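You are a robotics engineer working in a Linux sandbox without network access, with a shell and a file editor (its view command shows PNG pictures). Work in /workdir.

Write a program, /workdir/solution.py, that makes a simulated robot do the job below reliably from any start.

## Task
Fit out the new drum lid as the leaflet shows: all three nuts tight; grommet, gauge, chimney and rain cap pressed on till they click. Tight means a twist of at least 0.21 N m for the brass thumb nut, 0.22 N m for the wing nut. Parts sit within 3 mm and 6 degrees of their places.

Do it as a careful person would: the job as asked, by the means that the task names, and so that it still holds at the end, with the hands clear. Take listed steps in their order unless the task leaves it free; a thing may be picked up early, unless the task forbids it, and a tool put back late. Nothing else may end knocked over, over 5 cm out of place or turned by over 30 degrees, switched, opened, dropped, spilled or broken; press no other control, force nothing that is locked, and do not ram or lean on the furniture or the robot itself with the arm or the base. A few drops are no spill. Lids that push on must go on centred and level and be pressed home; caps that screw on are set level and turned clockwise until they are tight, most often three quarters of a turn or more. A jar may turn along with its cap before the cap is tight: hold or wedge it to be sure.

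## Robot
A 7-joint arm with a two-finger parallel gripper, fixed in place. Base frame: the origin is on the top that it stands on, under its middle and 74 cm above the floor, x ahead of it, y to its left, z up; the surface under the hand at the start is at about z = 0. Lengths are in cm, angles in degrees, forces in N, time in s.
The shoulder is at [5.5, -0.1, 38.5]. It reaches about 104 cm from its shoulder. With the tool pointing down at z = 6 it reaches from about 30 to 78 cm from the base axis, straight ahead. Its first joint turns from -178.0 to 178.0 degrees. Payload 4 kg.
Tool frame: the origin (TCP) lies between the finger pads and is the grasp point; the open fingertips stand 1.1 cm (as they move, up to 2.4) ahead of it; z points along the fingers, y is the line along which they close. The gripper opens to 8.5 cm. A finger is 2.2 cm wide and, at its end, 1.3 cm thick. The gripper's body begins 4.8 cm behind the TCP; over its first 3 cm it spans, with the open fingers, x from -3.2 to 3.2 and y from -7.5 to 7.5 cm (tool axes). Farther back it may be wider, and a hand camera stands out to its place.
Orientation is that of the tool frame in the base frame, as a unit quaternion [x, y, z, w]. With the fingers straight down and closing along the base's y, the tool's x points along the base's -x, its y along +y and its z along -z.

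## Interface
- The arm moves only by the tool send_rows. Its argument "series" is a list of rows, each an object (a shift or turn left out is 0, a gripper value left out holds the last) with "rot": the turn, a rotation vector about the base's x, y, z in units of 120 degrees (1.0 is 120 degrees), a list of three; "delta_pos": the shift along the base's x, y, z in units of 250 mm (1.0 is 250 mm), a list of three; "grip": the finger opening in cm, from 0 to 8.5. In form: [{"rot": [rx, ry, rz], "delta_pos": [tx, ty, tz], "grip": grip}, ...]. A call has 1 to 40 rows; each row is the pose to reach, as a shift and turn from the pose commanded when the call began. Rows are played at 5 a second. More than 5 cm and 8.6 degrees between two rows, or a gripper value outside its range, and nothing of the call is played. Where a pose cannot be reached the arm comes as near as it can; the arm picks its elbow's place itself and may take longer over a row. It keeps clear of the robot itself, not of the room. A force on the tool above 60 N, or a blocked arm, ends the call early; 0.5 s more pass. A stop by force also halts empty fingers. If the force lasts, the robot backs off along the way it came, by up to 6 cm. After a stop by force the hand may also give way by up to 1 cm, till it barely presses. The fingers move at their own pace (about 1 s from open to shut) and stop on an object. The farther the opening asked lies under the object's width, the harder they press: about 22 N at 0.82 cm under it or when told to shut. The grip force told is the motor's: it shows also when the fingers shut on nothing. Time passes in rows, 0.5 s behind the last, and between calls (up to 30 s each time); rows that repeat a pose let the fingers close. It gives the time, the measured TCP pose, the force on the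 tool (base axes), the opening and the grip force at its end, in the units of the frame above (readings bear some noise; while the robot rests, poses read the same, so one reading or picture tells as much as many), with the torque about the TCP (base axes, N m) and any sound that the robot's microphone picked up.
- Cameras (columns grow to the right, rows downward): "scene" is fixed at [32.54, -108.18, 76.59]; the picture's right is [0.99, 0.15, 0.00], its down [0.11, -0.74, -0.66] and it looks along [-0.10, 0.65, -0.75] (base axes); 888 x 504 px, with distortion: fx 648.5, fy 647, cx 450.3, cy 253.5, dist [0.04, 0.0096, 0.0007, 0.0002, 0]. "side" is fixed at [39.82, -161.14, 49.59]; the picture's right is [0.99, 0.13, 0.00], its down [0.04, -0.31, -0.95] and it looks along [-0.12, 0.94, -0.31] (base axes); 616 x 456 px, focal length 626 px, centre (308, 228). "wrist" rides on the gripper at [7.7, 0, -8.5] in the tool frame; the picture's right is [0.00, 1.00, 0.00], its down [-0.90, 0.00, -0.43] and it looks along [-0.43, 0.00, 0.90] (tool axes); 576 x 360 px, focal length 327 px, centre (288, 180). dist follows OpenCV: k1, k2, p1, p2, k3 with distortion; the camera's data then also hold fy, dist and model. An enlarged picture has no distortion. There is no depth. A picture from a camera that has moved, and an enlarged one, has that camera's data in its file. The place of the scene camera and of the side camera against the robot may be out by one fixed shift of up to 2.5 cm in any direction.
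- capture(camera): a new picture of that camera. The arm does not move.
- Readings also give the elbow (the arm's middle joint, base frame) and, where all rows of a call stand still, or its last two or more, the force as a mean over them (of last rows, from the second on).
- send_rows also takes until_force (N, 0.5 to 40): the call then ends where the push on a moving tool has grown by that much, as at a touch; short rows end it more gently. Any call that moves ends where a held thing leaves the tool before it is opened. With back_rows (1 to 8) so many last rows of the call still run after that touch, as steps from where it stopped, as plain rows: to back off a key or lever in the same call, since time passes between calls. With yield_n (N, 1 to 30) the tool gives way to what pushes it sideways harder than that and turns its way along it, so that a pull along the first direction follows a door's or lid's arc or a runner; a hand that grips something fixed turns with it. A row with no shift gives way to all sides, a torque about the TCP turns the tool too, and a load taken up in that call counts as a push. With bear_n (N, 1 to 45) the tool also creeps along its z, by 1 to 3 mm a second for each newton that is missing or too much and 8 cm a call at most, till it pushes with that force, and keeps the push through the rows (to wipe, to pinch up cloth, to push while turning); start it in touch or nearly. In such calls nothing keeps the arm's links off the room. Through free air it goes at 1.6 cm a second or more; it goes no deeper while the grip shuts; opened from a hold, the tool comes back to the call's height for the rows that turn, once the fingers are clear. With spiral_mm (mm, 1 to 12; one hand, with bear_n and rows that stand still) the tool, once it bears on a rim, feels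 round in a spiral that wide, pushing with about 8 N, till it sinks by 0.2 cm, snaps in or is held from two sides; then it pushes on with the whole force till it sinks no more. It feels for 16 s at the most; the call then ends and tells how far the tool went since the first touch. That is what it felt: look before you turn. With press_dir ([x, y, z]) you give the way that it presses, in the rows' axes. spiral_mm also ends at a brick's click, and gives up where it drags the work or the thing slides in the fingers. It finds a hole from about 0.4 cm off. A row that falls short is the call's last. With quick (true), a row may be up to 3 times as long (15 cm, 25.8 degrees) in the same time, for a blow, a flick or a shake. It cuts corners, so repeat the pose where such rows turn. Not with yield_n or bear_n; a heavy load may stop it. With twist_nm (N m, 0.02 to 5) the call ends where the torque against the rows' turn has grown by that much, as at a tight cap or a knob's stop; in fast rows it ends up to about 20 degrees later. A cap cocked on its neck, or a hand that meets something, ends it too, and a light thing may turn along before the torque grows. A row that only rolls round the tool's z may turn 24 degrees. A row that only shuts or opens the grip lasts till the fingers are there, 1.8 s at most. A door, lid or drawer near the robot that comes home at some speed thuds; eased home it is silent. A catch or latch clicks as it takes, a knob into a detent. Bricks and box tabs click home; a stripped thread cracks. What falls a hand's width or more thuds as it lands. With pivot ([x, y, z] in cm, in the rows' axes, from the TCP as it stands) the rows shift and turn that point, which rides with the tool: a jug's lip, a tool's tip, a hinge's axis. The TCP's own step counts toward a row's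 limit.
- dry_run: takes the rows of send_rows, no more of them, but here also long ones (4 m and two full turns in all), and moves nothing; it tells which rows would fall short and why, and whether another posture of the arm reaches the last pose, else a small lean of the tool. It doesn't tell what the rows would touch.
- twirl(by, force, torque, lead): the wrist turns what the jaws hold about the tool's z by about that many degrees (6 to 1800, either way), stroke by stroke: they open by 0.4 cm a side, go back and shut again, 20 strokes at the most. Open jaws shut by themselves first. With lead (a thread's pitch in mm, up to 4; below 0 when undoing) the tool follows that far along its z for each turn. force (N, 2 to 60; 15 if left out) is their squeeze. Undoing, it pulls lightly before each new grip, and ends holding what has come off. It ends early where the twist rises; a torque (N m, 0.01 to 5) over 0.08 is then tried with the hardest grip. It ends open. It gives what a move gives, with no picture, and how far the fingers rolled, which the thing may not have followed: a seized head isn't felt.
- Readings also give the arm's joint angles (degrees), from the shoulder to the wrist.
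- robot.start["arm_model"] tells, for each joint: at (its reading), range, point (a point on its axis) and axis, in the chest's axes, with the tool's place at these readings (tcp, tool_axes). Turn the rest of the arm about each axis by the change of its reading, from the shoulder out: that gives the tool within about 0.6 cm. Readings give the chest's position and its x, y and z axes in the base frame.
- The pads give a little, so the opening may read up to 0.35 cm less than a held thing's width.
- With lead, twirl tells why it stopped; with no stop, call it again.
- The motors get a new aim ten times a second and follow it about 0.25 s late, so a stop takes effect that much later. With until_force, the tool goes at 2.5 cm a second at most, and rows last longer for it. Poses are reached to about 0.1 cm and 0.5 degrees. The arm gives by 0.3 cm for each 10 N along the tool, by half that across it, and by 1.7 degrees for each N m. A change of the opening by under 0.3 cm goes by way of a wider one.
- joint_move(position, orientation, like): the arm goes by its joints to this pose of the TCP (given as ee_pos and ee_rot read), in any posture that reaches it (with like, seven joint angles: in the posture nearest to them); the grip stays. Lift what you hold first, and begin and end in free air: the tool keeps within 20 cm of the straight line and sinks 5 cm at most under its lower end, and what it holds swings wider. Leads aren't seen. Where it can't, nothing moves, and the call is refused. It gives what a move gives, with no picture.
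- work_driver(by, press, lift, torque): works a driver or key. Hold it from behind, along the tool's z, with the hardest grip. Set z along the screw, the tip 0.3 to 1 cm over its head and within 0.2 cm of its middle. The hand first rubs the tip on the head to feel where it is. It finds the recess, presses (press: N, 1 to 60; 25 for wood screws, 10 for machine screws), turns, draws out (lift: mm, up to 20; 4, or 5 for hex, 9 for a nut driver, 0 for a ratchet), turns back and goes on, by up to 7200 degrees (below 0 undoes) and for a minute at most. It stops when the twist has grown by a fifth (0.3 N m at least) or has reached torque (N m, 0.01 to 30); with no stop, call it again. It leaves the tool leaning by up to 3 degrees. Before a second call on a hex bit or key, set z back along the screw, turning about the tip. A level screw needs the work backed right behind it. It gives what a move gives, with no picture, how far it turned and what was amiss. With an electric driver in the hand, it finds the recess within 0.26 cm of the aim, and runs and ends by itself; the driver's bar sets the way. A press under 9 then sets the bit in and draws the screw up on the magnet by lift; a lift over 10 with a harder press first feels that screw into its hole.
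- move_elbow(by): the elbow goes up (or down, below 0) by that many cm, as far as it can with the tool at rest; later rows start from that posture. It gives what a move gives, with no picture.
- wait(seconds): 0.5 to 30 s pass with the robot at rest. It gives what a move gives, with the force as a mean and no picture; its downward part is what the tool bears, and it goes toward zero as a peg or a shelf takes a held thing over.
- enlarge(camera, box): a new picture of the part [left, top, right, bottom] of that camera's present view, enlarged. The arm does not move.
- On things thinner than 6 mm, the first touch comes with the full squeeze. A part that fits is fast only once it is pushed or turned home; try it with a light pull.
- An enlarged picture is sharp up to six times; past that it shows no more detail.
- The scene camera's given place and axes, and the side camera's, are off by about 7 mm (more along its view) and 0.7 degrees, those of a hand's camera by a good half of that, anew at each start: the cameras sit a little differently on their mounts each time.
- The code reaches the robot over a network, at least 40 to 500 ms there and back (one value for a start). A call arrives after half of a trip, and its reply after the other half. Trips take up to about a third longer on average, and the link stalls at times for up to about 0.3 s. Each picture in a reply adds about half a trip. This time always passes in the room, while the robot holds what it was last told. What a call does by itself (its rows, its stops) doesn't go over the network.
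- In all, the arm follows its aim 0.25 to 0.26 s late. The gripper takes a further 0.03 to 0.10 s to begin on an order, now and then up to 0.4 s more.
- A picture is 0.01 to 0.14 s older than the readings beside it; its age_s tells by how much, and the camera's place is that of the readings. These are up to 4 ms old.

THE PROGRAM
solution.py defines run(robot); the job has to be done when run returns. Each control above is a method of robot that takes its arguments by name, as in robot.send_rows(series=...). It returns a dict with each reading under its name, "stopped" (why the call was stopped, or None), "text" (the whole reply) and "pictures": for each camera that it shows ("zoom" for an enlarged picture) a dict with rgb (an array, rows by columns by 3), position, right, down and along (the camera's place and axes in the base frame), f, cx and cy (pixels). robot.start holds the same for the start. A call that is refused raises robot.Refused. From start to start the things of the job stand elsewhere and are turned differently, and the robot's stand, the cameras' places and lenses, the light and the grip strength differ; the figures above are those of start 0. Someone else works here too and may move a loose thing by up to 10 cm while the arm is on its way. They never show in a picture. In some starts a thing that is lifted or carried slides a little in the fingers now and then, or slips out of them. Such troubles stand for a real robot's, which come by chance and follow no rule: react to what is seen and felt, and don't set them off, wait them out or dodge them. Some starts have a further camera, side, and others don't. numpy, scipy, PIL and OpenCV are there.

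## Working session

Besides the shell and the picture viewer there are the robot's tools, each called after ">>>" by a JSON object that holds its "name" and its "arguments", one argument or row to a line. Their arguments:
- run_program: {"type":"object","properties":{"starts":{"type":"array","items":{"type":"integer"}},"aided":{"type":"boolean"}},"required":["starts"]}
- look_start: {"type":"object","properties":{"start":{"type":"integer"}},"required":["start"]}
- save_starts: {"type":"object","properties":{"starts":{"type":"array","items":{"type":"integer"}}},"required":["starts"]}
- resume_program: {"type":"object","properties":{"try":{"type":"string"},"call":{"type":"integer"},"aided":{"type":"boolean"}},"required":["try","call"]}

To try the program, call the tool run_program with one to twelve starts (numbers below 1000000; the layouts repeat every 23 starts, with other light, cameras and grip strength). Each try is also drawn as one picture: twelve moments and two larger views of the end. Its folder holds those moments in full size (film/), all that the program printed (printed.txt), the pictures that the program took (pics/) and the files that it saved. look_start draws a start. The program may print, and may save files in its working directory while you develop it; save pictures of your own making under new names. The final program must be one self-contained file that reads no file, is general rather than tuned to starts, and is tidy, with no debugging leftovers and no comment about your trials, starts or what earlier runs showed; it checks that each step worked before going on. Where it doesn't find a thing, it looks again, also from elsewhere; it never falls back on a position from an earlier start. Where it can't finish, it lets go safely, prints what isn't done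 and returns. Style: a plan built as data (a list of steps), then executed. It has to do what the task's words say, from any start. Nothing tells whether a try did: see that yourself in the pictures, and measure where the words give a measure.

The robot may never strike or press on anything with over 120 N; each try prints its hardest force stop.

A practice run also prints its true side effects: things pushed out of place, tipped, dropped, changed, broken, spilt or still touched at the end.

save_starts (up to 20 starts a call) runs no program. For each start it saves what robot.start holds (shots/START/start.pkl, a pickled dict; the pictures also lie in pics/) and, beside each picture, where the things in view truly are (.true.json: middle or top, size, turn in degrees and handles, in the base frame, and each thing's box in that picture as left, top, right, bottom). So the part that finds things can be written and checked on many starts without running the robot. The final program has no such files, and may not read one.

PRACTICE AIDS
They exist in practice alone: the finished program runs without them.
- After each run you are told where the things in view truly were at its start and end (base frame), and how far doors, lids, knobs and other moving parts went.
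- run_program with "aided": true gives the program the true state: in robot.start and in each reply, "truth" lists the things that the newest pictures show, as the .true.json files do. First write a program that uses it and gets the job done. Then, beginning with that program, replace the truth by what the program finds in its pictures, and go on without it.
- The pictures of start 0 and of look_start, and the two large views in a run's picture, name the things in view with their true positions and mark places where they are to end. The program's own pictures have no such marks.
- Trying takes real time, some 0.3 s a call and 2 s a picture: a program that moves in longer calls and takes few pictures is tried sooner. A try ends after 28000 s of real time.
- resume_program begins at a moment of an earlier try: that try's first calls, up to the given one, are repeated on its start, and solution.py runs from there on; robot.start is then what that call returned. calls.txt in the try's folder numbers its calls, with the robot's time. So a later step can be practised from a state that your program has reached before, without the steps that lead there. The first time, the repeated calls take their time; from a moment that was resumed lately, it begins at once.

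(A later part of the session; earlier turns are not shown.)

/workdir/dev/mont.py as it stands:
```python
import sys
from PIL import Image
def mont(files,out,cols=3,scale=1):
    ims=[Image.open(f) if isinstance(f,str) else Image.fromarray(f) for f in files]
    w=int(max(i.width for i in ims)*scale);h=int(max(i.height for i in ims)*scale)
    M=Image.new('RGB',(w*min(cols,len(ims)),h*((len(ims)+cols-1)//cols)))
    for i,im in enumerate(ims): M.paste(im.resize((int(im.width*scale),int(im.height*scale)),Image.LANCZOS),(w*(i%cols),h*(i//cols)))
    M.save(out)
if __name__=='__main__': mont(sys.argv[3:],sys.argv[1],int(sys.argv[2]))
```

```bash
cd /workdir; ls; ls dev runs; cat dev/p1_geometry.py
```

```text
dev
pics
runs
shots
solution.py
start0
dev:
base0.py
data.py
lib.py
meas.py
mont.py
p1_geometry.py
p1_motion.py
p2_shapes.py
p3_vision.py
p4_stub.py
rec.py
t1.py
t2.py
t3.py
t4.py
t5.py
t6.py
t7.py

runs:
001_start0
003_start0
004_start0
005_start0
006_start0
007_start0
008_start23
009_start23
010_start1
010_start2
010_start3
010_start4
010_start5
010_start6
010_start7
010_start8
"""Fit out a drum lid: find each part with the hand camera, carry it to its place and fasten it.

Lengths are in cm, angles in degrees, forces in N and torques in N m.
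"""
import itertools
from dataclasses import dataclass
from functools import cached_property

import cv2
import numpy as np
from scipy import ndimage
from scipy.spatial.transform import Rotation

UP = np.array([0.0, 0.0, 1.0])


class Trouble(Exception):
    """An attempt did not work out."""


# ------------------------------------------------------------------ geometry

def length(v):
    return np.linalg.norm(v, axis=-1)


def unit(v):
    return v / np.maximum(length(v), 1e-9)[..., None]


def turn(rotvec):
    return Rotation.from_rotvec(rotvec, degrees=True).as_matrix()


def spin(angle):
    return turn(UP * angle)


def pitch(angle):
    return turn([0.0, angle, 0.0])


def rotvec_of(matrix):
    return Rotation.from_matrix(matrix).as_rotvec(degrees=True)


def angle_between(a, b):
    return float(np.degrees(np.arccos(np.clip(unit(a) @ unit(b), -1, 1))))


def swing(a, b):
    """The shortest turn that takes direction a to direction b, as a rotation vector."""
    return unit(np.cross(a, b)) * angle_between(a, b)


def wrap(angle, period=360.0):
    return (angle + period / 2) % period - period / 2


def bearing(v):
    return float(np.degrees(np.arctan2(v[1], v[0])))


def at_height(p, z):
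    return np.array([p[0], p[1], z], float)


class Pose:
    """A place and a set of axes. Calling it takes points from its frame to the parent frame."""

    def __init__(self, place=(0, 0, 0), axes=np.eye(3)):
        self.place, self.axes = np.array(place, float), np.array(axes, float)

    def __call__(self, points):
        return np.asarray(points, float) @ self.axes.T + self.place

    def __matmul__(self, other):
        return Pose(self(other.place), self.axes @ other.axes)

    def local(self, points):
        return (np.asarray(points, float) - self.place) @ self.axes

    def inverse(self):
        return Pose(-self.place @ self.axes, self.axes.T)

    def shifted(self, by):
        return Pose(self.place + by, self.axes)

    def raised(self, by):
        return self.shifted(UP * by)

    def turned(self, rotvec, pivot):
        rotation = turn(rotvec)
        return Pose(pivot + rotation @ (self.place - pivot), rotation @ self.axes)

    @property
    def tilt(self):
        return angle_between(self.axes[:, 2], UP)
```

```bash
cd /workdir; cat dev/p2_shapes.py
```

```text
# ------------------------------------------------------------------ shapes

def line(a, b, step):
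    """Points along a straight edge, each followed by the edge's direction."""
    a, b = np.array(a, float), np.array(b, float)
    count = max(1, int(round(length(b - a) / step)))
    points = a + (b - a) * ((np.arange(count) + 0.5) / count)[:, None]
    return np.hstack([points, np.tile(unit(b - a), (count, 1))])


def ring(radius, z, at=(0, 0), step=0.15, arc=(0, 360)):
    """Points along a level circle, each followed by the circle's direction."""
    first, last = np.radians(arc)
    count = max(6, int((last - first) * radius / step))
    angle = first + (last - first) * (np.arange(count) + 0.5) / count
    c, s, zero = np.cos(angle), np.sin(angle), np.zeros(count)
    return np.stack([at[0] + radius * c, at[1] + radius * s, zero + z, -s, c, zero], axis=1)


class Solid:
    """A section (u, z), either turned about an upright axis or drawn out to a thickness."""
    CELL = 0.025

    def __init__(self, section, at=(0, 0), thickness=None, angle=0.0):
        self.section, self.thickness = np.array(section, float), thickness
        self.frame = Pose([*at, 0], spin(angle))
        self.sides = list(zip(self.section, np.roll(self.section, -1, axis=0)))
        self.corner = self.section.min(axis=0) - 4 * self.CELL
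        cells = np.round((self.section - self.corner) / self.CELL).astype(np.int32)
        filled = cv2.fillPoly(np.zeros(cells.max(axis=0)[::-1] + 5, np.uint8), [cells], 1)
        self.core = cv2.erode(filled, np.ones((5, 5), np.uint8)) > 0

    def contains(self, points):
        x, y, z = np.moveaxis(self.frame.local(points), -1, 0)
        u = np.hypot(x, y) if self.thickness is None else x
        row, column = (np.clip((v - low) / self.CELL + 0.5, 0, size - 1).astype(int)
                       for v, low, size in zip((z, u), self.corner[::-1], self.core.shape))
        inside = self.core[row, column]
        return inside if self.thickness is None else inside & (abs(y) < self.thickness / 2 - 0.04)

    def skin(self, step):
        """Points all over the surface."""
        outline = np.vstack([line([a[0], 0, a[1]], [b[0], 0, b[1]], step)[:, :3] for a, b in self.sides])
        outline = np.vstack([outline, np.insert(self.section, 1, 0, axis=1)])
        if self.thickness is None:
            return self.frame(np.vstack([ring(u, z, step=step)[:, :3] for u, _, z in outline]))
        across = np.linspace(-0.5, 0.5, int(self.thickness / step) + 2) * self.thickness
        return self.frame(np.vstack([outline + [0, y, 0] for y in across]))

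    def creases(self, step):
        """The sharp edges."""
        if self.thickness is None:
            return [ring(u, z, self.frame.place, step) for u, z in self.section if u > 0]
        half = self.thickness / 2
        ends = [([a[0], y, a[1]], [b[0], y, b[1]]) for a, b in self.sides for y in (-half, half)]
        ends += [([u, -half, z], [u, half, z]) for u, z in self.section]
        return [line(*self.frame(pair), step) for pair in ends]

    def limbs(self, eye, step):
        """The lines along which a turned wall curves out of sight."""
        if self.thickness is not None:
            return []
        eye, found = self.frame.local(eye), []
        for (r0, z0), (r1, z1) in self.sides:
            if z1 - z0 > 0.25:
                cosine = (r0 + (r1 - r0) / (z1 - z0) * (eye[2] - z0)) / (length(eye[:2]) + 1e-9)
                for sign in (-1, 1) if abs(cosine) < 0.95 else ():
                    angle = np.arctan2(eye[1], eye[0]) + sign * np.arccos(cosine)
                    c, s = np.cos(angle), np.sin(angle)
                    found.append(line(*self.frame([[r0 * c, r0 * s, z0], [r1 * c, r1 * s, z1]]), step))
        return found


class Shape:
    """What a thing looks like: solids, further marks on them, a colour and its symmetry."""

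    def __init__(self, colour, solids, marks=(), smooth=(), step=0.15, period=0, reversible=False):
        self.colour, self.step, self.period, self.reversible = colour, step, period, reversible
        self.sharp, self.solids = list(solids), [*solids, *smooth]
        self.edges = np.vstack([*marks, *(edge for solid in solids for edge in solid.creases(step))])
        self.skin = np.vstack([solid.skin(0.2) for solid in self.solids])
        self.low, self.high = self.skin.min(axis=0), self.skin.max(axis=0)
        self.middle, self.size = (self.low + self.high) / 2, float(max(self.high - self.low))
        self.specks = self.skin[np.random.default_rng(0).integers(len(self.skin), size=200)]

    def hides(self, points, eye):
        """Which of the points lie behind this shape as seen from the eye."""
        towards = unit(eye - points) + 1e-9
        crossings = np.stack([(self.low - points) / towards, (self.high - points) / towards])
        enter = np.maximum(crossings.min(axis=0).max(axis=1), 0.0)
        leave = crossings.max(axis=0).min(axis=1)
        hidden, near = np.zeros(len(points), bool), leave > enter + 0.05
        steps = np.linspace(enter[near], leave[near], 48, axis=1)
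        trail = points[near, None] + steps[..., None] * towards[near, None]
        for solid in self.solids:
            hidden[near] |= solid.contains(trail).any(axis=1)
        return hidden

    def outline(self, eye):
        return np.vstack([self.edges, *(limb for solid in self.sharp for limb in solid.limbs(eye, self.step))])


def tube(inner, outer, low, high, at=(0, 0)):
    return Solid([(inner, low), (outer, low), (outer, high), (inner, high)], at)


def bush(bore, radius, height, lead_in, bevel):
    """A ring standing on z = 0, with its bore's and its outer edges broken."""
    return Solid([(bore, lead_in), (bore + lead_in, 0), (radius - bevel, 0), (radius, bevel), (radius, height - bevel),
                  (radius - bevel, height), (bore + lead_in, height), (bore, height - lead_in)])


def block(width, depth, height):
    return Solid([(-width / 2, 0), (width / 2, 0), (width / 2, height), (-width / 2, height)], thickness=depth)


def around(radius, angles, at=(0, 0)):
    return [(at[0] + radius * np.cos(a), at[1] + radius * np.sin(a)) for a in np.radians(angles)]


LID_TOP = 4.5
LONG_STUDS, SHORT_STUD = [(-5.8, 0.0), (5.8, 0.0)], (0.0, -8.3)
GAUGE_HOLE, COLLAR = (6.0, 7.6), (-5.8, 7.6)
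DRUM_HEAD = Solid([(0, 0), (16, 0), (15.64, 2.68), (14.3, LID_TOP), (0, LID_TOP)])
LEAFLET_CORNERS = [(-21, -9.6, 0), (21, -9.6, 0), (21, 3.8, 26.5), (-21, 3.8, 26.5)]
WING = [(0.6, 0.3), (1.1, 0.45), (1.9, 1.55), (1.68, 2.2), (1.1, 2.2), (0.6, 1.2)]

LID = Shape("black", [], period=360,
            marks=[ring(15.64, 2.68, step=1.0),
                   *(ring(radius, 5.93, COLLAR, step=0.3) for radius in (2.25, 2.65)),
                   *(ring(0.7, LID_TOP, at) for at in [GAUGE_HOLE, *around(2.3, [45, 135, 225, 315], SHORT_STUD)]),
                   *(ring(0.3, 9.9, at, step=0.1) for at in LONG_STUDS), ring(0.22, 6.9, SHORT_STUD, step=0.1)],
            smooth=[DRUM_HEAD, tube(2.25, 2.65, LID_TOP, 5.93, COLLAR), tube(0, 0.3, LID_TOP, 6.9, SHORT_STUD),
                    *(tube(0, 0.4, LID_TOP, 9.9, at) for at in LONG_STUDS)])
LID_BLANK = Shape("black", [DRUM_HEAD], step=1.0)
LEAFLET = Shape("print", [], period=360,
                marks=[line(a, b, 1.0) for a, b in zip(LEAFLET_CORNERS, np.roll(LEAFLET_CORNERS, 1, axis=0))],
                smooth=[Solid([(-9.6, 0), (9.6, 0), (3.8, 26.5)], thickness=42, angle=90)])
BOARD = Shape("wood", [block(27, 31, 1.0)], step=0.6, period=180)
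SPACER = Shape("steel", [bush(0.45, 0.9, 2.4, 0.1, 0.06)], reversible=True)
BAR = Shape("brown", [block(15.6, 2.6, 1.6)], [ring(0.52, z, at) for at in LONG_STUDS for z in (0, 1.6)],
            step=0.3, period=180, reversible=True)
THUMB_NUT = Shape("brass", [Solid([(0.41, 0.09), (0.5, 0), (0.9, 0), (0.9, 0.5), (1.42, 0.5), (1.42, 1.42),
                                   (1.34, 1.5), (0.5, 1.5), (0.41, 1.41)])])
DISC = Shape("steel", [tube(0.36, 3.7, 0, 0.3),
                       Solid([(2.2, 0.3), (3.5, 0.3), (3.5, 1.3), (2.2, 1.3)], thickness=0.3, angle=-45)],
             [ring(0.75, 0.3, at) for at in around(2.3, [0, 90, 180, 270])], step=0.2, period=360)
WASHER = Shape("copper", [bush(0.35, 1.1, 0.4, 0.06, 0.05)], reversible=True)
WING_NUT = Shape("steel", [bush(0.31, 0.73, 1.2, 0.06, 0.04),
                           *(Solid(WING, thickness=0.37, angle=angle) for angle in (0, 180))], period=180)
GROMMET = Shape("blue", [Solid([(0.22, 0), (0.5, 0), (0.67, 0.35), (0.67, 0.8), (1.3, 0.8), (1.3, 1.96), (1.26, 2.0),
                                (0.37, 2.0), (0.22, 1.85)])])
GAUGE = Shape("steel", [Solid([(0, 0), (0.18, 0.5), (0.18, 4.2), (0.45, 4.2), (0.45, 4.9), (2.3, 4.9), (2.3, 6.02),
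                               (2.15, 6.1), (0, 6.1)])], step=0.2)
CHIMNEY = Shape("steel", [bush(1.9, 2.2, 7.0, 0.05, 0.07)], step=0.3, reversible=True)
RAIN_CAP = Shape("red", [tube(2.25, 2.65, 0, 1.6), Solid([(0, 2.8), (2.8, 2.8), (2.8, 3.0), (0, 4.0)])], step=0.2)


class Body:
    """A thing in the room, together with whatever has been fitted to it."""

    def __init__(self, shape, pose=None):
        self.shape, self.pose, self.fitted = shape, pose, []

    def at(self, pose):
        twin = Body(self.shape, pose)
        twin.fitted = self.fitted
        return twin

    def pieces(self):
        return [(self.shape, self.pose), *((part.shape, self.pose @ part.pose) for part in self.fitted)]

    @property
    def middle(self):
        return self.pose(self.shape.middle)

    def skin(self):
        return np.vstack([pose(shape.skin) for shape, pose in self.pieces()])

    def outline(self, eye, others=()):
        """The edge points that can be seen from the eye, and the edges' directions there."""
        edges = [(shape.outline(pose.local(eye)), pose) for shape, pose in self.pieces()]
        points = np.vstack([pose(edge[:, :3]) for edge, pose in edges])
        directions = np.vstack([edge[:, 3:] @ pose.axes.T for edge, pose in edges])
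        for body in (self, *others):
            for shape, pose in body.pieces():
                seen = ~shape.hides(pose.local(points), pose.local(eye))
                points, directions = points[seen], directions[seen]
        return points, directions
```

```bash
cd /workdir; cat dev/p3_vision.py; cat dev/p4_stub.py; cat dev/lib.py; cat dev/rec.py; cat dev/data.py
```

```text
# ------------------------------------------------------------------ vision

# Hue range (degrees), saturation range and brightness range, the last against the picture's median.
COLOURS = {
    "black": ((-180, 180), (0.0, 0.35), (0.0, 0.9)),
    "steel": ((-180, 180), (0.0, 0.25), (0.0, 9.0)),
    "print": ((-180, 180), (0.0, 0.3), (0.7, 9.0)),
    "wood": ((15, 45), (0.25, 0.7), (0.7, 9.0)),
    "brown": ((-10, 24), (0.2, 0.8), (0.3, 1.5)),
    "brass": ((36, 70), (0.12, 1.0), (0.4, 9.0)),
    "copper": ((12, 34), (0.6, 1.0), (0.5, 9.0)),
    "blue": ((-170, -120), (0.35, 1.0), (0.2, 9.0)),
    "red": ((-15, 14), (0.5, 1.0), (0.4, 9.0)),
}


def sample(image, pixels):
    return cv2.remap(image, pixels.astype(np.float32), None, cv2.INTER_LINEAR)


class Camera:
    """What is learnt about a camera: how it sits on its mount, and its colour cast."""

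    def __init__(self):
        self.mount, self.cast = np.zeros(6), np.ones(3, np.float32)


class View:
    """One picture, with the hand's pose and opening if the fingers may show in it."""

    def __init__(self, picture, camera, hand=None):
        self.camera, self.hand, self.image = camera, hand, np.asarray(picture["rgb"], np.float32)
        axes = np.array([picture["right"], picture["down"], picture["along"]], float).T
        self.nominal = Pose(picture["position"], Rotation.from_matrix(axes).as_matrix())
        self.focal = np.array([picture["f"], picture.get("fy", picture["f"])], float)
        self.centre = np.array([picture["cx"], picture["cy"]], float) - 0.5
        self.barrel = np.array(picture.get("dist", [0, 0]), float)[:2]
        self.brightness = float(np.median(self.image.max(axis=2)))

    @property
    def pose(self):
        return self.nominal @ Pose(self.camera.mount[:3], turn(self.camera.mount[3:]))

    def project(self, points):
        local = self.pose.local(points)
        flat = local[..., :2] / np.maximum(local[..., 2:], 0.1)
        square = np.minimum((flat ** 2).sum(axis=-1, keepdims=True), 1.0)
        return flat * (1 + self.barrel[0] * square + self.barrel[1] * square ** 2) * self.focal + self.centre

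    def pixel_size(self, points):
        return np.maximum(self.pose.local(points)[..., 2], 0.1) / self.focal[0]

    def shows(self, points):
        """Which points lie within the picture and clear of the fingers."""
        pixels = self.project(points)
        seen = ((pixels > 3) & (pixels < np.array(self.image.shape[1::-1]) - 4)).all(axis=-1)
        if self.hand:
            tool, opening = self.hand
            eye, local = tool.local(self.pose.place), tool.local(points)
            for x in (-1.2, 0.0, 1.2):
                share = (eye[0] - x) / np.maximum(eye[0] - local[..., 0], 1e-6)
                _, y, z = np.moveaxis(eye + share[..., None] * (local - eye), -1, 0)
                seen &= (share > 1) | (z > fingertip(opening) + 0.1) | (abs(y) < opening / 2 - 0.05)
        return seen

    def normals(self, points, directions):
        along = unit(self.project(points + 0.01 * directions) - self.project(points))
        return np.stack([-along[:, 1], along[:, 0]], axis=1)

    def coloured(self, rgb, colour):
        """Which of the picture's values have the named colour."""
        hue, saturation, value = np.moveaxis(cv2.cvtColor(rgb / self.camera.cast, cv2.COLOR_RGB2HSV), -1, 0)
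        levels = zip((wrap(hue), saturation, value / self.brightness), COLOURS[colour])
        return np.all([(low <= level) & (level <= high) for level, (low, high) in levels], axis=0)

    def colouring(self, body):
        """The share of the body's area that has its colour."""
        specks = body.pose(body.shape.specks)
        seen = self.shows(specks)
        tinted = self.coloured(sample(self.image, self.project(specks)[None]), body.shape.colour)[0]
        return float((tinted & seen).sum() / max(1, seen.sum()))

    def match(self, body, window, others):
        """For each visible edge point: the point, its normal, the edge found near it and that edge's strength."""
        points, directions = body.outline(self.pose.place, others)
        seen = self.shows(points)
        points, directions = points[seen], directions[seen]
        pixels, normals = self.project(points), self.normals(points, directions)
        if len(points) == 0:
            return points, normals, pixels, np.zeros(0)
        step = np.maximum(window / self.pixel_size(points), 2.0)[:, None] / 8
        across = pixels[:, None] + (step * np.arange(-14, 15))[..., None] * normals[:, None]
        along = (np.maximum(step, 0.7) * normals[:, ::-1] * [1, -1])[:, None]
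        strip = np.mean([sample(self.image, across + k * along) for k in (-2, -1, 0, 1, 2)], axis=0)
        blur = max(1.2, 0.6 / float(np.median(step)))
        slope = ndimage.gaussian_filter1d(strip, blur, axis=1, order=1)
        contrast = length(slope) * blur * 1.45 / (strip.mean(axis=(1, 2))[:, None] + 30)
        before, here, after = contrast[:, 5:-7], contrast[:, 6:-6], contrast[:, 7:-5]
        strength = np.where((here >= before) & (here > after), here ** 2 / (here ** 2 + 0.05 ** 2), 0.0)
        best = (strength * np.exp(-(np.arange(-8, 9) / 8) ** 2)).argmax(axis=1)
        before, here, after, strength = (a[np.arange(len(best)), best] for a in (before, here, after, strength))
        offset = best - 8 + np.clip((before - after) / (2 * (before - 2 * here + after) - 1e-9), -1, 1)
        return points, normals, pixels + offset[:, None] * step * normals, strength


class Patch:
    """A square of a view, laid level: per cell an edge's doubled direction and whether a colour is present."""

    def __init__(self, view, colour, centre, half, grain):
        self.eye, self.z = view.pose.place, centre[2]
        self.grain, self.corner = max(grain, 0.8 * float(view.pixel_size(centre))), centre[:2] - half
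        x, y = np.meshgrid(*(low + np.arange(0, 2 * half, self.grain) for low in self.corner))
        points = np.dstack([x, y, np.full_like(x, self.z)])
        image = sample(cv2.GaussianBlur(view.image, (0, 0), 0.5 * self.grain / view.pixel_size(centre)),
                       view.project(points))
        dx, dy = (cv2.Sobel(np.log(image + 30), -1, *order) / 8 for order in ((1, 0), (0, 1)))
        xx, yy, xy = ((a * b).mean(axis=2) for a, b in ((dx, dx), (dy, dy), (dx, dy)))
        edges = np.dstack([xx - yy, 2 * xy]) / (xx + yy + 0.035 ** 2)[..., None]
        present = view.coloured(image, colour)
        if colour == "print":
            present = 3.0 * present * ndimage.gaussian_filter(length(edges), 3)
        maps = np.dstack([edges, present]) * view.shows(points)[..., None]
        self.maps = cv2.GaussianBlur(maps.astype(np.float32), (0, 0), 0.8)

    def cells(self, points):
        share = (self.eye[2] - self.z) / np.maximum(self.eye[2] - points[..., 2:], 1.0)
        return (self.eye[:2] + (points - self.eye)[..., :2] * share - self.corner) / self.grain

    def stencil(self, body):
        """The cells in which the body should show, and what each of their channels counts."""
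        points, directions = body.outline(self.eye)
        u, v = unit(self.cells(points + 0.01 * directions) - self.cells(points)).T
        specks = body.pose(body.shape.specks)
        weights = np.vstack([np.stack([v * v - u * u, -2 * u * v, 0 * u], axis=1) / (len(points) + 20),
                             np.tile([0, 0, 0.3 / len(specks)], (len(specks), 1))])
        return self.cells(np.vstack([points, specks])), weights

    def score(self, body):
        cells, weights = self.stencil(body)
        return float((sample(self.maps, cells[None])[0] * weights).sum())

    def slide(self, body, reach):
        """Slide the body level by up to reach cm. Gives the best score and the body there."""
        cells, weights = self.stencil(body)
        cells = np.round(cells).astype(int)
        stride = self.grain * (self.eye[2] - body.middle[2]) / (self.eye[2] - self.z)
        margin, low, size = int(np.ceil(reach / stride)), cells.min(axis=0), np.ptp(cells, axis=0) + 1
        template = np.zeros((size[1], size[0], 3), np.float32)
        np.add.at(template, tuple((cells - low).T[::-1]), weights)
        window = cv2.warpAffine(self.maps, np.float32([[1, 0, margin - low[0]], [0, 1, margin - low[1]]]),
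                                tuple(int(n) for n in size + 2 * margin), flags=cv2.INTER_NEAREST)
        _, score, _, spot = cv2.minMaxLoc(cv2.matchTemplate(window, template, cv2.TM_CCORR))
        return score, body.at(body.pose.shifted(at_height((np.array(spot) - margin) * stride, 0)))


def refine(views, body, leeway, others=(), frame=np.eye(3), windows=(0.3, 0.2, 0.12, 0.08, 0.06), mount_leeway=None):
    """Fit the body's pose to the edges in the views. Gives the share of its outline that is borne out, and the body.

    leeway tells how far it may shift along and turn about the frame's axes. With mount_leeway
    the camera's seat on its mount is fitted as well.
    """
    camera, pivot = views[0].camera, body.middle
    mount = camera.mount.copy()
    spread = np.array([*leeway, *(mount_leeway or [0] * 6)], float)
    free = np.flatnonzero(spread)

    def placed(state):
        change = np.zeros(12)
        change[free] = state * spread[free]
        camera.mount = mount + change[6:]
        return body.pose.turned(frame @ change[3:6], pivot).shifted(frame @ change[:3])

    def misses(state):
        motion = placed(state) @ matched.inverse()
        return np.concatenate([((view.project(motion(points)) - found) * normals).sum(axis=1)
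                               for view, (points, normals, found, _) in zip(views, matches)])

    state = np.zeros(len(free))
    for window in windows:
        matched = placed(state)
        matches = [view.match(body.at(matched), window, others) for view in views]
        strength = np.concatenate([match[3] for match in matches])
        if len(strength) < 12:
            return 0.0, body
        size = np.concatenate([view.pixel_size(match[0]) for view, match in zip(views, matches)])
        noise = np.hypot(0.3, 0.015 / size)
        for _ in range(4):
            miss = misses(state)
            slopes = np.stack([misses(state + 1e-4 * e) - miss for e in np.eye(len(state))], axis=1) * 1e4
            tolerance = np.maximum(noise, window / 4 / size)
            weight = strength / (1 + (miss / tolerance) ** 2) / noise ** 2 * min(1.0, 40 * len(views) / len(miss))
            state = state - np.linalg.solve((slopes.T * weight) @ slopes + np.eye(len(state)),
                                            slopes.T @ (weight * miss) + state)
    quality = np.mean(strength * np.exp(-0.5 * (misses(state) / (1.5 * noise)) ** 2))
    return float(quality), body.at(placed(state))


def resting(shape, axes, support):
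    """The shape turned to the axes, with its middle over the support point and its lowest point level with it."""
    lowest = (shape.skin @ axes[2]).min()
    return Body(shape, Pose(support - at_height(axes @ shape.middle, lowest), axes))


def upright_postures(shape):
    step = np.clip(60 / shape.size, 4, 20)
    return [spin(angle) for angle in np.arange(0, shape.period or 1, step)]


def fallen_postures(shape):
    """The ways a part may lie after a fall."""
    if shape is BAR:
        return [axes @ pitch(slope) @ turn([roll, 0, 0])
                for axes in upright_postures(shape) for slope in (-14, 0, 14) for roll in (0, 90)]
    twists = {WING_NUT: (0, 60, 90, 120), DISC: (0, 22, 45, 68)}.get(shape, (0,))
    tilts = (20, 40, 65, 90) if shape.reversible else (20, 40, 65, 90, 112, 135, 160, 180)
    return [spin(heading) @ pitch(tilt) @ spin(twist) for tilt in tilts for twist in twists
            for heading in np.linspace(0, 360, 1 + int(20 * np.sin(np.radians(tilt))), endpoint=False)]


def scan(view, shape, postures, centre, radius, grain):
    """The likeliest places and postures of the shape resting within the radius of the centre, best first."""
    patch = Patch(view, shape.colour, centre + UP * min(shape.high[2], 5.0), radius + shape.size, grain)
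    height = view.pose.place[2] - centre[2]
    count = int(np.ceil(radius / max(2.0, 3 * grain * height / shape.high[2], 0.25 * shape.size)))
    offsets = (2 * np.arange(count) + 1 - count) * radius / count
    anchors = [centre + [x, y, 0] for x in offsets for y in offsets]
    finds = [patch.slide(resting(shape, axes, anchor), radius / count + grain)
             for anchor in anchors if view.shows(anchor) or count < 3 for axes in postures]
    finds = [patch.slide(body, 4 * grain) for _, body in sorted(finds, key=lambda find: -find[0])[:30]]
    return [body for _, body in sorted(finds, key=lambda find: -find[0])]


def pin_down(views, guesses, others, grain, keep):
    """Settle the height of the guesses, which stem from the first view, fit them to all views and rank them."""
    shape, eye, finds, tried = guesses[0].shape, views[0].pose.place, [], []
    for guess in guesses:
        if len(tried) == keep or any(alike(guess, earlier) for earlier in tried):
            continue
        tried.append(guess)
        patches = [Patch(view, shape.colour, guess.middle, shape.size + 3, grain) for view in views[1:]]
        ray = (eye - guess.middle) / (eye - guess.middle)[2]
        floor = guess.skin()[:, 2].min()
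        body = max((guess.at(guess.pose.shifted(ray * rise)) for rise in np.arange(-floor - 0.2, 6 - floor, 2.5 * grain)),
                   key=lambda body: sum(patch.score(body) for patch in patches))
        quality, body = refine(views, body, [0.6, 0.6, 0.6, 10, 10, 10], others,
                               windows=(4 * grain, 3 * grain, 2 * grain, 0.12, 0.08, 0.06))
        finds.append((quality * min(1.0, 0.3 + 3 * views[0].colouring(body)), body))
    return sorted(finds, key=lambda find: -find[0])


def alike(a, b):
    """Whether two poses of a shape are nearly the same."""
    axes = (2, 0) if a.shape.period else (2,)
    return (length(a.middle - b.middle) < 0.3 * a.shape.size
            and all(angle_between(a.pose.axes[:, k], b.pose.axes[:, k]) < 15 for k in axes))


def fingertip(opening):
    return np.sqrt(5.7 ** 2 - (opening / 2 - 0.6) ** 2) - 3.3
import sys, time, pickle
for f in ('p1_geometry','p2_shapes','p3_vision','p4_stub'): exec(compile(open(f'/workdir/dev/{f}.py').read(),f,'exec'))
from data import load
from mont import mont
np.set_printoptions(suppress=True,precision=2,linewidth=170)
def mkview(e,cam): return View(e['pic'],cam,(Pose(e['p'],Rotation.from_quat(e['q']).as_matrix()),e['grip']) if e.get('cam','wrist')=='wrist' else None)
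def draw(v,bodies,others=(),k=2,crop=None):
    im=cv2.resize(v.image,None,fx=k,fy=k,interpolation=cv2.INTER_CUBIC).clip(0,255).astype(np.uint8)
    for b in bodies:
        P,_=b.outline(v.pose.place,others); P=P[v.shows(P)]
        for u in (v.project(P)+.5)*k-.5: cv2.circle(im,tuple(int(x) for x in np.round(u*16)),14,(0,255,0),-1,cv2.LINE_AA,4)
    if crop is not None:
        c=(v.project(bodies[0].middle)*k).astype(int); h=int(crop/v.pixel_size(bodies[0].middle)*k)
        im=cv2.resize(cv2.getRectSubPix(im,(2*h,2*h),tuple(map(float,c))),(400,400),interpolation=cv2.INTER_AREA)
    return im
def tru(e,name): return [t for t in e['truth'] or [] if name in t['name']]
SH=dict(spacer=SPACER,handle=BAR,thumb=THUMB_NUT,disc=DISC,washer=WASHER,wing=WING_NUT,grommet=GROMMET,gauge=GAUGE,chimney=CHIMNEY,cap=RAIN_CAP)
def calibrated(s):
    M=pickle.load(open('/tmp/M.pkl','rb')); cam=Camera(); cam.mount=M[s][0].copy(); L=load(f'010_start{s}'); lid=Body(LID,Pose(*M[s][1:]))
    v=mkview([e for e in L if e['tag']=='lid'][0],cam); P=lid.pose(ring(11.5,4.5)[:,:3]); c=np.median(sample(v.image,v.project(P)[None])[0],axis=0); cam.cast=(c/c.mean()).astype(np.float32)
    return L,cam,lid


# ---- development only: record every picture's circumstances
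import pickle as _pickle
class Recorder:
    def __init__(s, robot):
        s._r = robot; s.start = robot.start; s.Refused = robot.Refused; s.last = robot.start; s.log = []; s.tag = ''
        s.calls = open('trace.txt', 'w')
    def __getattr__(s, name):
        def call(**kw):
            r = getattr(s._r, name)(**kw)
            if 'ee_pos' in r:
                s.last = r
                print(name, len(kw.get('series', [])), {k: v for k, v in kw.items() if k != 'series'}, 't', r['t'], r['ee_pos'], 'F', r.get('mean force', r['ft_force']), r['wrist_torque'], 'g', r['grip_width'], r['finger_force'], r['joint angles'], r.get('heard', ''), (r['stopped'] or '')[:60], [k for k in r if 'reach' in k], file=s.calls, flush=True)
            for cam, pic in r.get('pictures', {}).items():
                s.log.append(dict(tag=s.tag, cam=kw.get('camera'), pic={k: v for k, v in pic.items() if k != 'rgb'}, p=s.last['ee_pos'], q=s.last['ee_rot'], grip=s.last['grip_width'], truth=r.get('truth'), t=s.last['t']))
                print('picture', len(s.log) - 1, s.tag, file=s.calls, flush=True)
                _pickle.dump(s.log, open('log.pkl', 'wb'))
            return r
        return call
import pickle, glob, numpy as np, os
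from PIL import Image
def load(run):
    log=pickle.load(open(f'/workdir/runs/{run}/log.pkl','rb'))
    if 'rgb' in log[0]['pic']: return log
    fs=[f for f in sorted(glob.glob(f'/workdir/runs/{run}/pics/*.png'),key=lambda f:int(os.path.basename(f).split('_')[0])) if not os.path.basename(f).startswith('000_')]
    assert len(fs)>=len(log),(len(fs),len(log))
    for e,f in zip(log,fs):
        e['file']=f; e['pic']['rgb']=np.array(Image.open(f).convert('RGB'))
    return log
```

```bash
cd /workdir; cat solution.py; cat dev/p1_motion.py; ls start0/pics; ls runs/010_start1 | head -20
```

```text
import itertools
from dataclasses import dataclass, field

import cv2
import numpy as np
from scipy import ndimage
from scipy.optimize import least_squares
from scipy.spatial.transform import Rotation

UP = np.array([0.0, 0.0, 1.0])


# ---------------------------------------------------------------- geometry

def unit(v):
    return v / np.maximum(np.linalg.norm(v, axis=-1, keepdims=True), 1e-9)


def turn(rotvec):
    """Rotation matrix of a rotation vector given in degrees."""
    return Rotation.from_rotvec(rotvec, degrees=True).as_matrix()


def spin(angle):
    return turn(UP * angle)


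def rotvec_of(matrix):
    return Rotation.from_matrix(matrix).as_rotvec(degrees=True)


def wrap(angle, period=360.0):
    return (angle + period / 2) % period - period / 2


def bearing(v):
    return float(np.degrees(np.arctan2(v[1], v[0])))


def at_height(p, z):
    return np.array([p[0], p[1], z])


def tool_axes(yaw, lean=0.0):
    """Fingers down, camera towards yaw; a positive lean swings the fingers towards yaw."""
    return spin(yaw) @ turn([0, -lean, 0]) @ np.diag([1.0, -1.0, -1.0])


def fingertip(opening):
    """How far the fingertips stand ahead of the TCP at this opening."""
    return np.sqrt(5.7 ** 2 - (opening / 2 - 0.6) ** 2) - 3.3


# ---- development only: record every picture's circumstances
import pickle as _pickle
class Recorder:
    def __init__(s, robot):
        s._r = robot; s.start = robot.start; s.Refused = robot.Refused; s.last = robot.start; s.log = []; s.tag = ''
        s.calls = open('trace.txt', 'w')
    def __getattr__(s, name):
        def call(**kw):
            r = getattr(s._r, name)(**kw)
            if 'ee_pos' in r:
                s.last = r
                print(name, len(kw.get('series', [])), {k: v for k, v in kw.items() if k != 'series'}, 't', r['t'], r['ee_pos'], 'F', r.get('mean force', r['ft_force']), r['wrist_torque'], 'g', r['grip_width'], r['finger_force'], r['joint angles'], r.get('heard', ''), (r['stopped'] or '')[:60], [k for k in r if 'reach' in k], file=s.calls, flush=True)
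            for cam, pic in r.get('pictures', {}).items():
                s.log.append(dict(tag=s.tag, cam=kw.get('camera'), pic={k: v for k, v in pic.items() if k != 'rgb'}, p=s.last['ee_pos'], q=s.last['ee_rot'], grip=s.last['grip_width'], truth=r.get('truth'), t=s.last['t']))
                print('picture', len(s.log) - 1, s.tag, file=s.calls, flush=True)
                _pickle.dump(s.log, open('log.pkl', 'wb'))
            return r
        return call
np.set_printoptions(suppress=True,precision=2)
CAM=np.array([7.7,0,-8.5]); AL=np.array([-.43,0,.903])
class Arm:
    def __init__(s,r): s.r=r
    p=property(lambda s:np.array(s.r.last['ee_pos'])); R=property(lambda s:Rotation.from_quat(s.r.last['ee_rot']).as_matrix()); w=property(lambda s:s.r.last['grip_width'])
    def rows(s,way,grip=None,step=4.5,hold=1):
        p,R=s.p,s.R; out=[]
        for q,S in way:
            S=R if S is None else S; w=rotvec_of(S@R.T); n=int(np.ceil(max(1e-3,np.linalg.norm(q-p)/step,np.linalg.norm(w)/8.3)))
            out+=[(p+(q-p)*k/n,turn(w*k/n)@R) for k in range(1,n+1)]; p,R=np.array(q),S
        out+=out[-1:]*hold
        return [dict(delta_pos=list((q-s.p)/25),rot=list(rotvec_of(S@s.R.T)/120),**({} if grip is None else dict(grip=grip))) for q,S in out]
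    def go(s,p,R=None,**kw):
        r=s.r.send_rows(series=s.rows([(np.array(p,float),R)],**kw))
        if r['stopped']: print('  STOP',r['t'],s.p,r['stopped'][:50])
        return r
    def snap(s,tag,P=None,half=3):
        s.r.tag=tag
        if P is None: return s.r.capture(camera='wrist')
        v=s.R.T@(P-s.p)-CAM; d=v@AL; u=288+327*v[1]/d; w=180+327*(v@[-.903,0,-.43])/d; h=max(30,327*half/d)
        return s.r.enlarge(camera='wrist',box=[int(max(0,u-1.6*h)),int(max(0,w-h)),int(min(576,u+1.6*h)),int(min(360,w+h))])
    def view(s,tag,P,yaw,lean,dist):
        R=tool_axes(yaw,lean); s.go(P-R@(CAM+dist*AL),R,hold=2,grip=8.5); return s.snap(tag)
G={'spacer':(1.8,1.1),'handle':(2.6,.1),'thumb':(2.9,.5),'disc':(7.4,-.15),'washer':(2.2,-.1),'wing':(1.45,.6),'grommet':(2.6,1),'gauge':(4.7,5),'chimney':(4.4,4.5),'cap':(5.5,.6)}
def run(robot):
    r=Recorder(robot); a=Arm(r); rng=np.random.default_rng(int(abs(a.p[0])*100))
    a.go(at_height(a.p,max(34,a.p[2])),hold=0); a.go([25,-45,34],tool_axes(-60))
    T=r.capture(camera='scene')['truth']
    L=np.array([t for t in T if t['name']=='new drum lid'][0]['centre']); L[2]=4.5; az=bearing(L)
    for dy,lean,d in ((-70,15,33),(0,0,33),(70,15,33),(0,15,21)): a.view('lid',L,az+dy,lean,d)
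    seen={}
    for c in ([33,-54,1],[43,-60,1]):
        for t in a.view('board',np.array(c,float),-55,22,40)['truth']: seen[t['name'],round(t['centre'][0])]=t
    for name in rng.permutation(list(G))[:6]:
        c=[t for t in seen.values() if name in t['name']]
        if not c: continue
        t=c[0]; w,bite=G[name]; foot=at_height(t['centre'],t['foot_top_z'][0]); far=np.hypot(*foot[:2])
        lean=34 if far>80 else 18 if name=='thumb' and far>76 else 0
        yaw={'handle':-45,'wing':-45,'disc':-135,'gauge':-90}.get(name,-60); R=tool_axes(yaw,lean)
        P=foot+UP*(bite+1.1*np.sin(np.radians(lean)))-R[:,2]*fingertip(w); mid=np.array(t['centre']); h=max(2.5,max(t['size'])*.65)
        a.go(at_height(a.p,max(a.p[2],18)),hold=0)
        a.go(P+UP*11-R[:,0]*7,R,grip=min(8.5,w+2),hold=2); q=a.snap('near1 '+name,mid,h)
        a.go(P+UP*8,R,hold=2); q=a.snap('near2 '+name,mid,h)
        now=[u for u in q['truth'] if u['name']==t['name'] and np.linalg.norm(np.array(u['centre'])-mid)<.25]
        if not now: print('MOVED',name,[u['centre'] for u in q['truth'] if u['name']==t['name']]); continue
        a.go(P,R,step=2,hold=2); a.go(P,R,hold=2); a.go(a.p,grip=0); rel=a.R.T@(mid-a.p)
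        def state(tag):
            q=a.snap(tag+' '+name,a.p+a.R@rel,h); u=[u for u in q['truth'] if u['name']==t['name']]
            u=min(u,key=lambda u:np.linalg.norm(np.array(u['centre'])-a.p)) if u else None
            print(tag,name,'g',a.w,*(('slide',a.R.T@(u['centre']-a.p)-rel,'tilt',u['tilt']) if u else ('gone',)))
        up=11-foot[2]; a.go(P+UP*up,step=3); state('lifted')
        if a.w<.3: continue
        H=at_height(L+[*rng.uniform(-4,4,2),0],a.p[2]); a.go(H,tool_axes(yaw+(0 if not lean else -40),lean),step=3); state('carried')
        if a.w<.3: continue
        k=rng.uniform(.1,.85); a.go(H+(P+UP*up-H)*k,step=3); state('back')
        a.go(a.p,grip=min(8.5,w+1)); a.go(a.p+UP*8,hold=0)
    for c in (L,[26,-46,1],[35,-56,1],[43,-60,1]): a.view('after',np.array(c,float),-55,22,38)
    r.tag='after'; r.capture(camera='scene')
import itertools
from dataclasses import dataclass, field

import cv2
import numpy as np
from scipy import ndimage
from scipy.optimize import least_squares
from scipy.spatial.transform import Rotation

UP = np.array([0.0, 0.0, 1.0])


# ---------------------------------------------------------------- geometry

def unit(v):
    return v / np.maximum(np.linalg.norm(v, axis=-1, keepdims=True), 1e-9)


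def turn(rotvec):
    """Rotation matrix of a rotation vector given in degrees."""
    return Rotation.from_rotvec(rotvec, degrees=True).as_matrix()


def spin(angle):
    return turn(UP * angle)


def rotvec_of(matrix):
    return Rotation.from_matrix(matrix).as_rotvec(degrees=True)


def wrap(angle, period=360.0):
    return (angle + period / 2) % period - period / 2


def bearing(v):
    return float(np.degrees(np.arctan2(v[1], v[0])))


def at_height(p, z):
    return np.array([p[0], p[1], z])


def tool_axes(yaw, lean=0.0):
    """Fingers down, camera towards yaw; a positive lean swings the fingers towards yaw."""
    return spin(yaw) @ turn([0, -lean, 0]) @ np.diag([1.0, -1.0, -1.0])


def fingertip(opening):
    """How far the fingertips stand ahead of the TCP at this opening."""
    return np.sqrt(5.7 ** 2 - (opening / 2 - 0.6) ** 2) - 3.3
000_scene.json
000_scene.png
000_side.json
000_side.png
000_wrist.json
000_wrist.png
calls.txt
film
film.png
log.pkl
pics
printed.txt
solution.py
trace.txt
```

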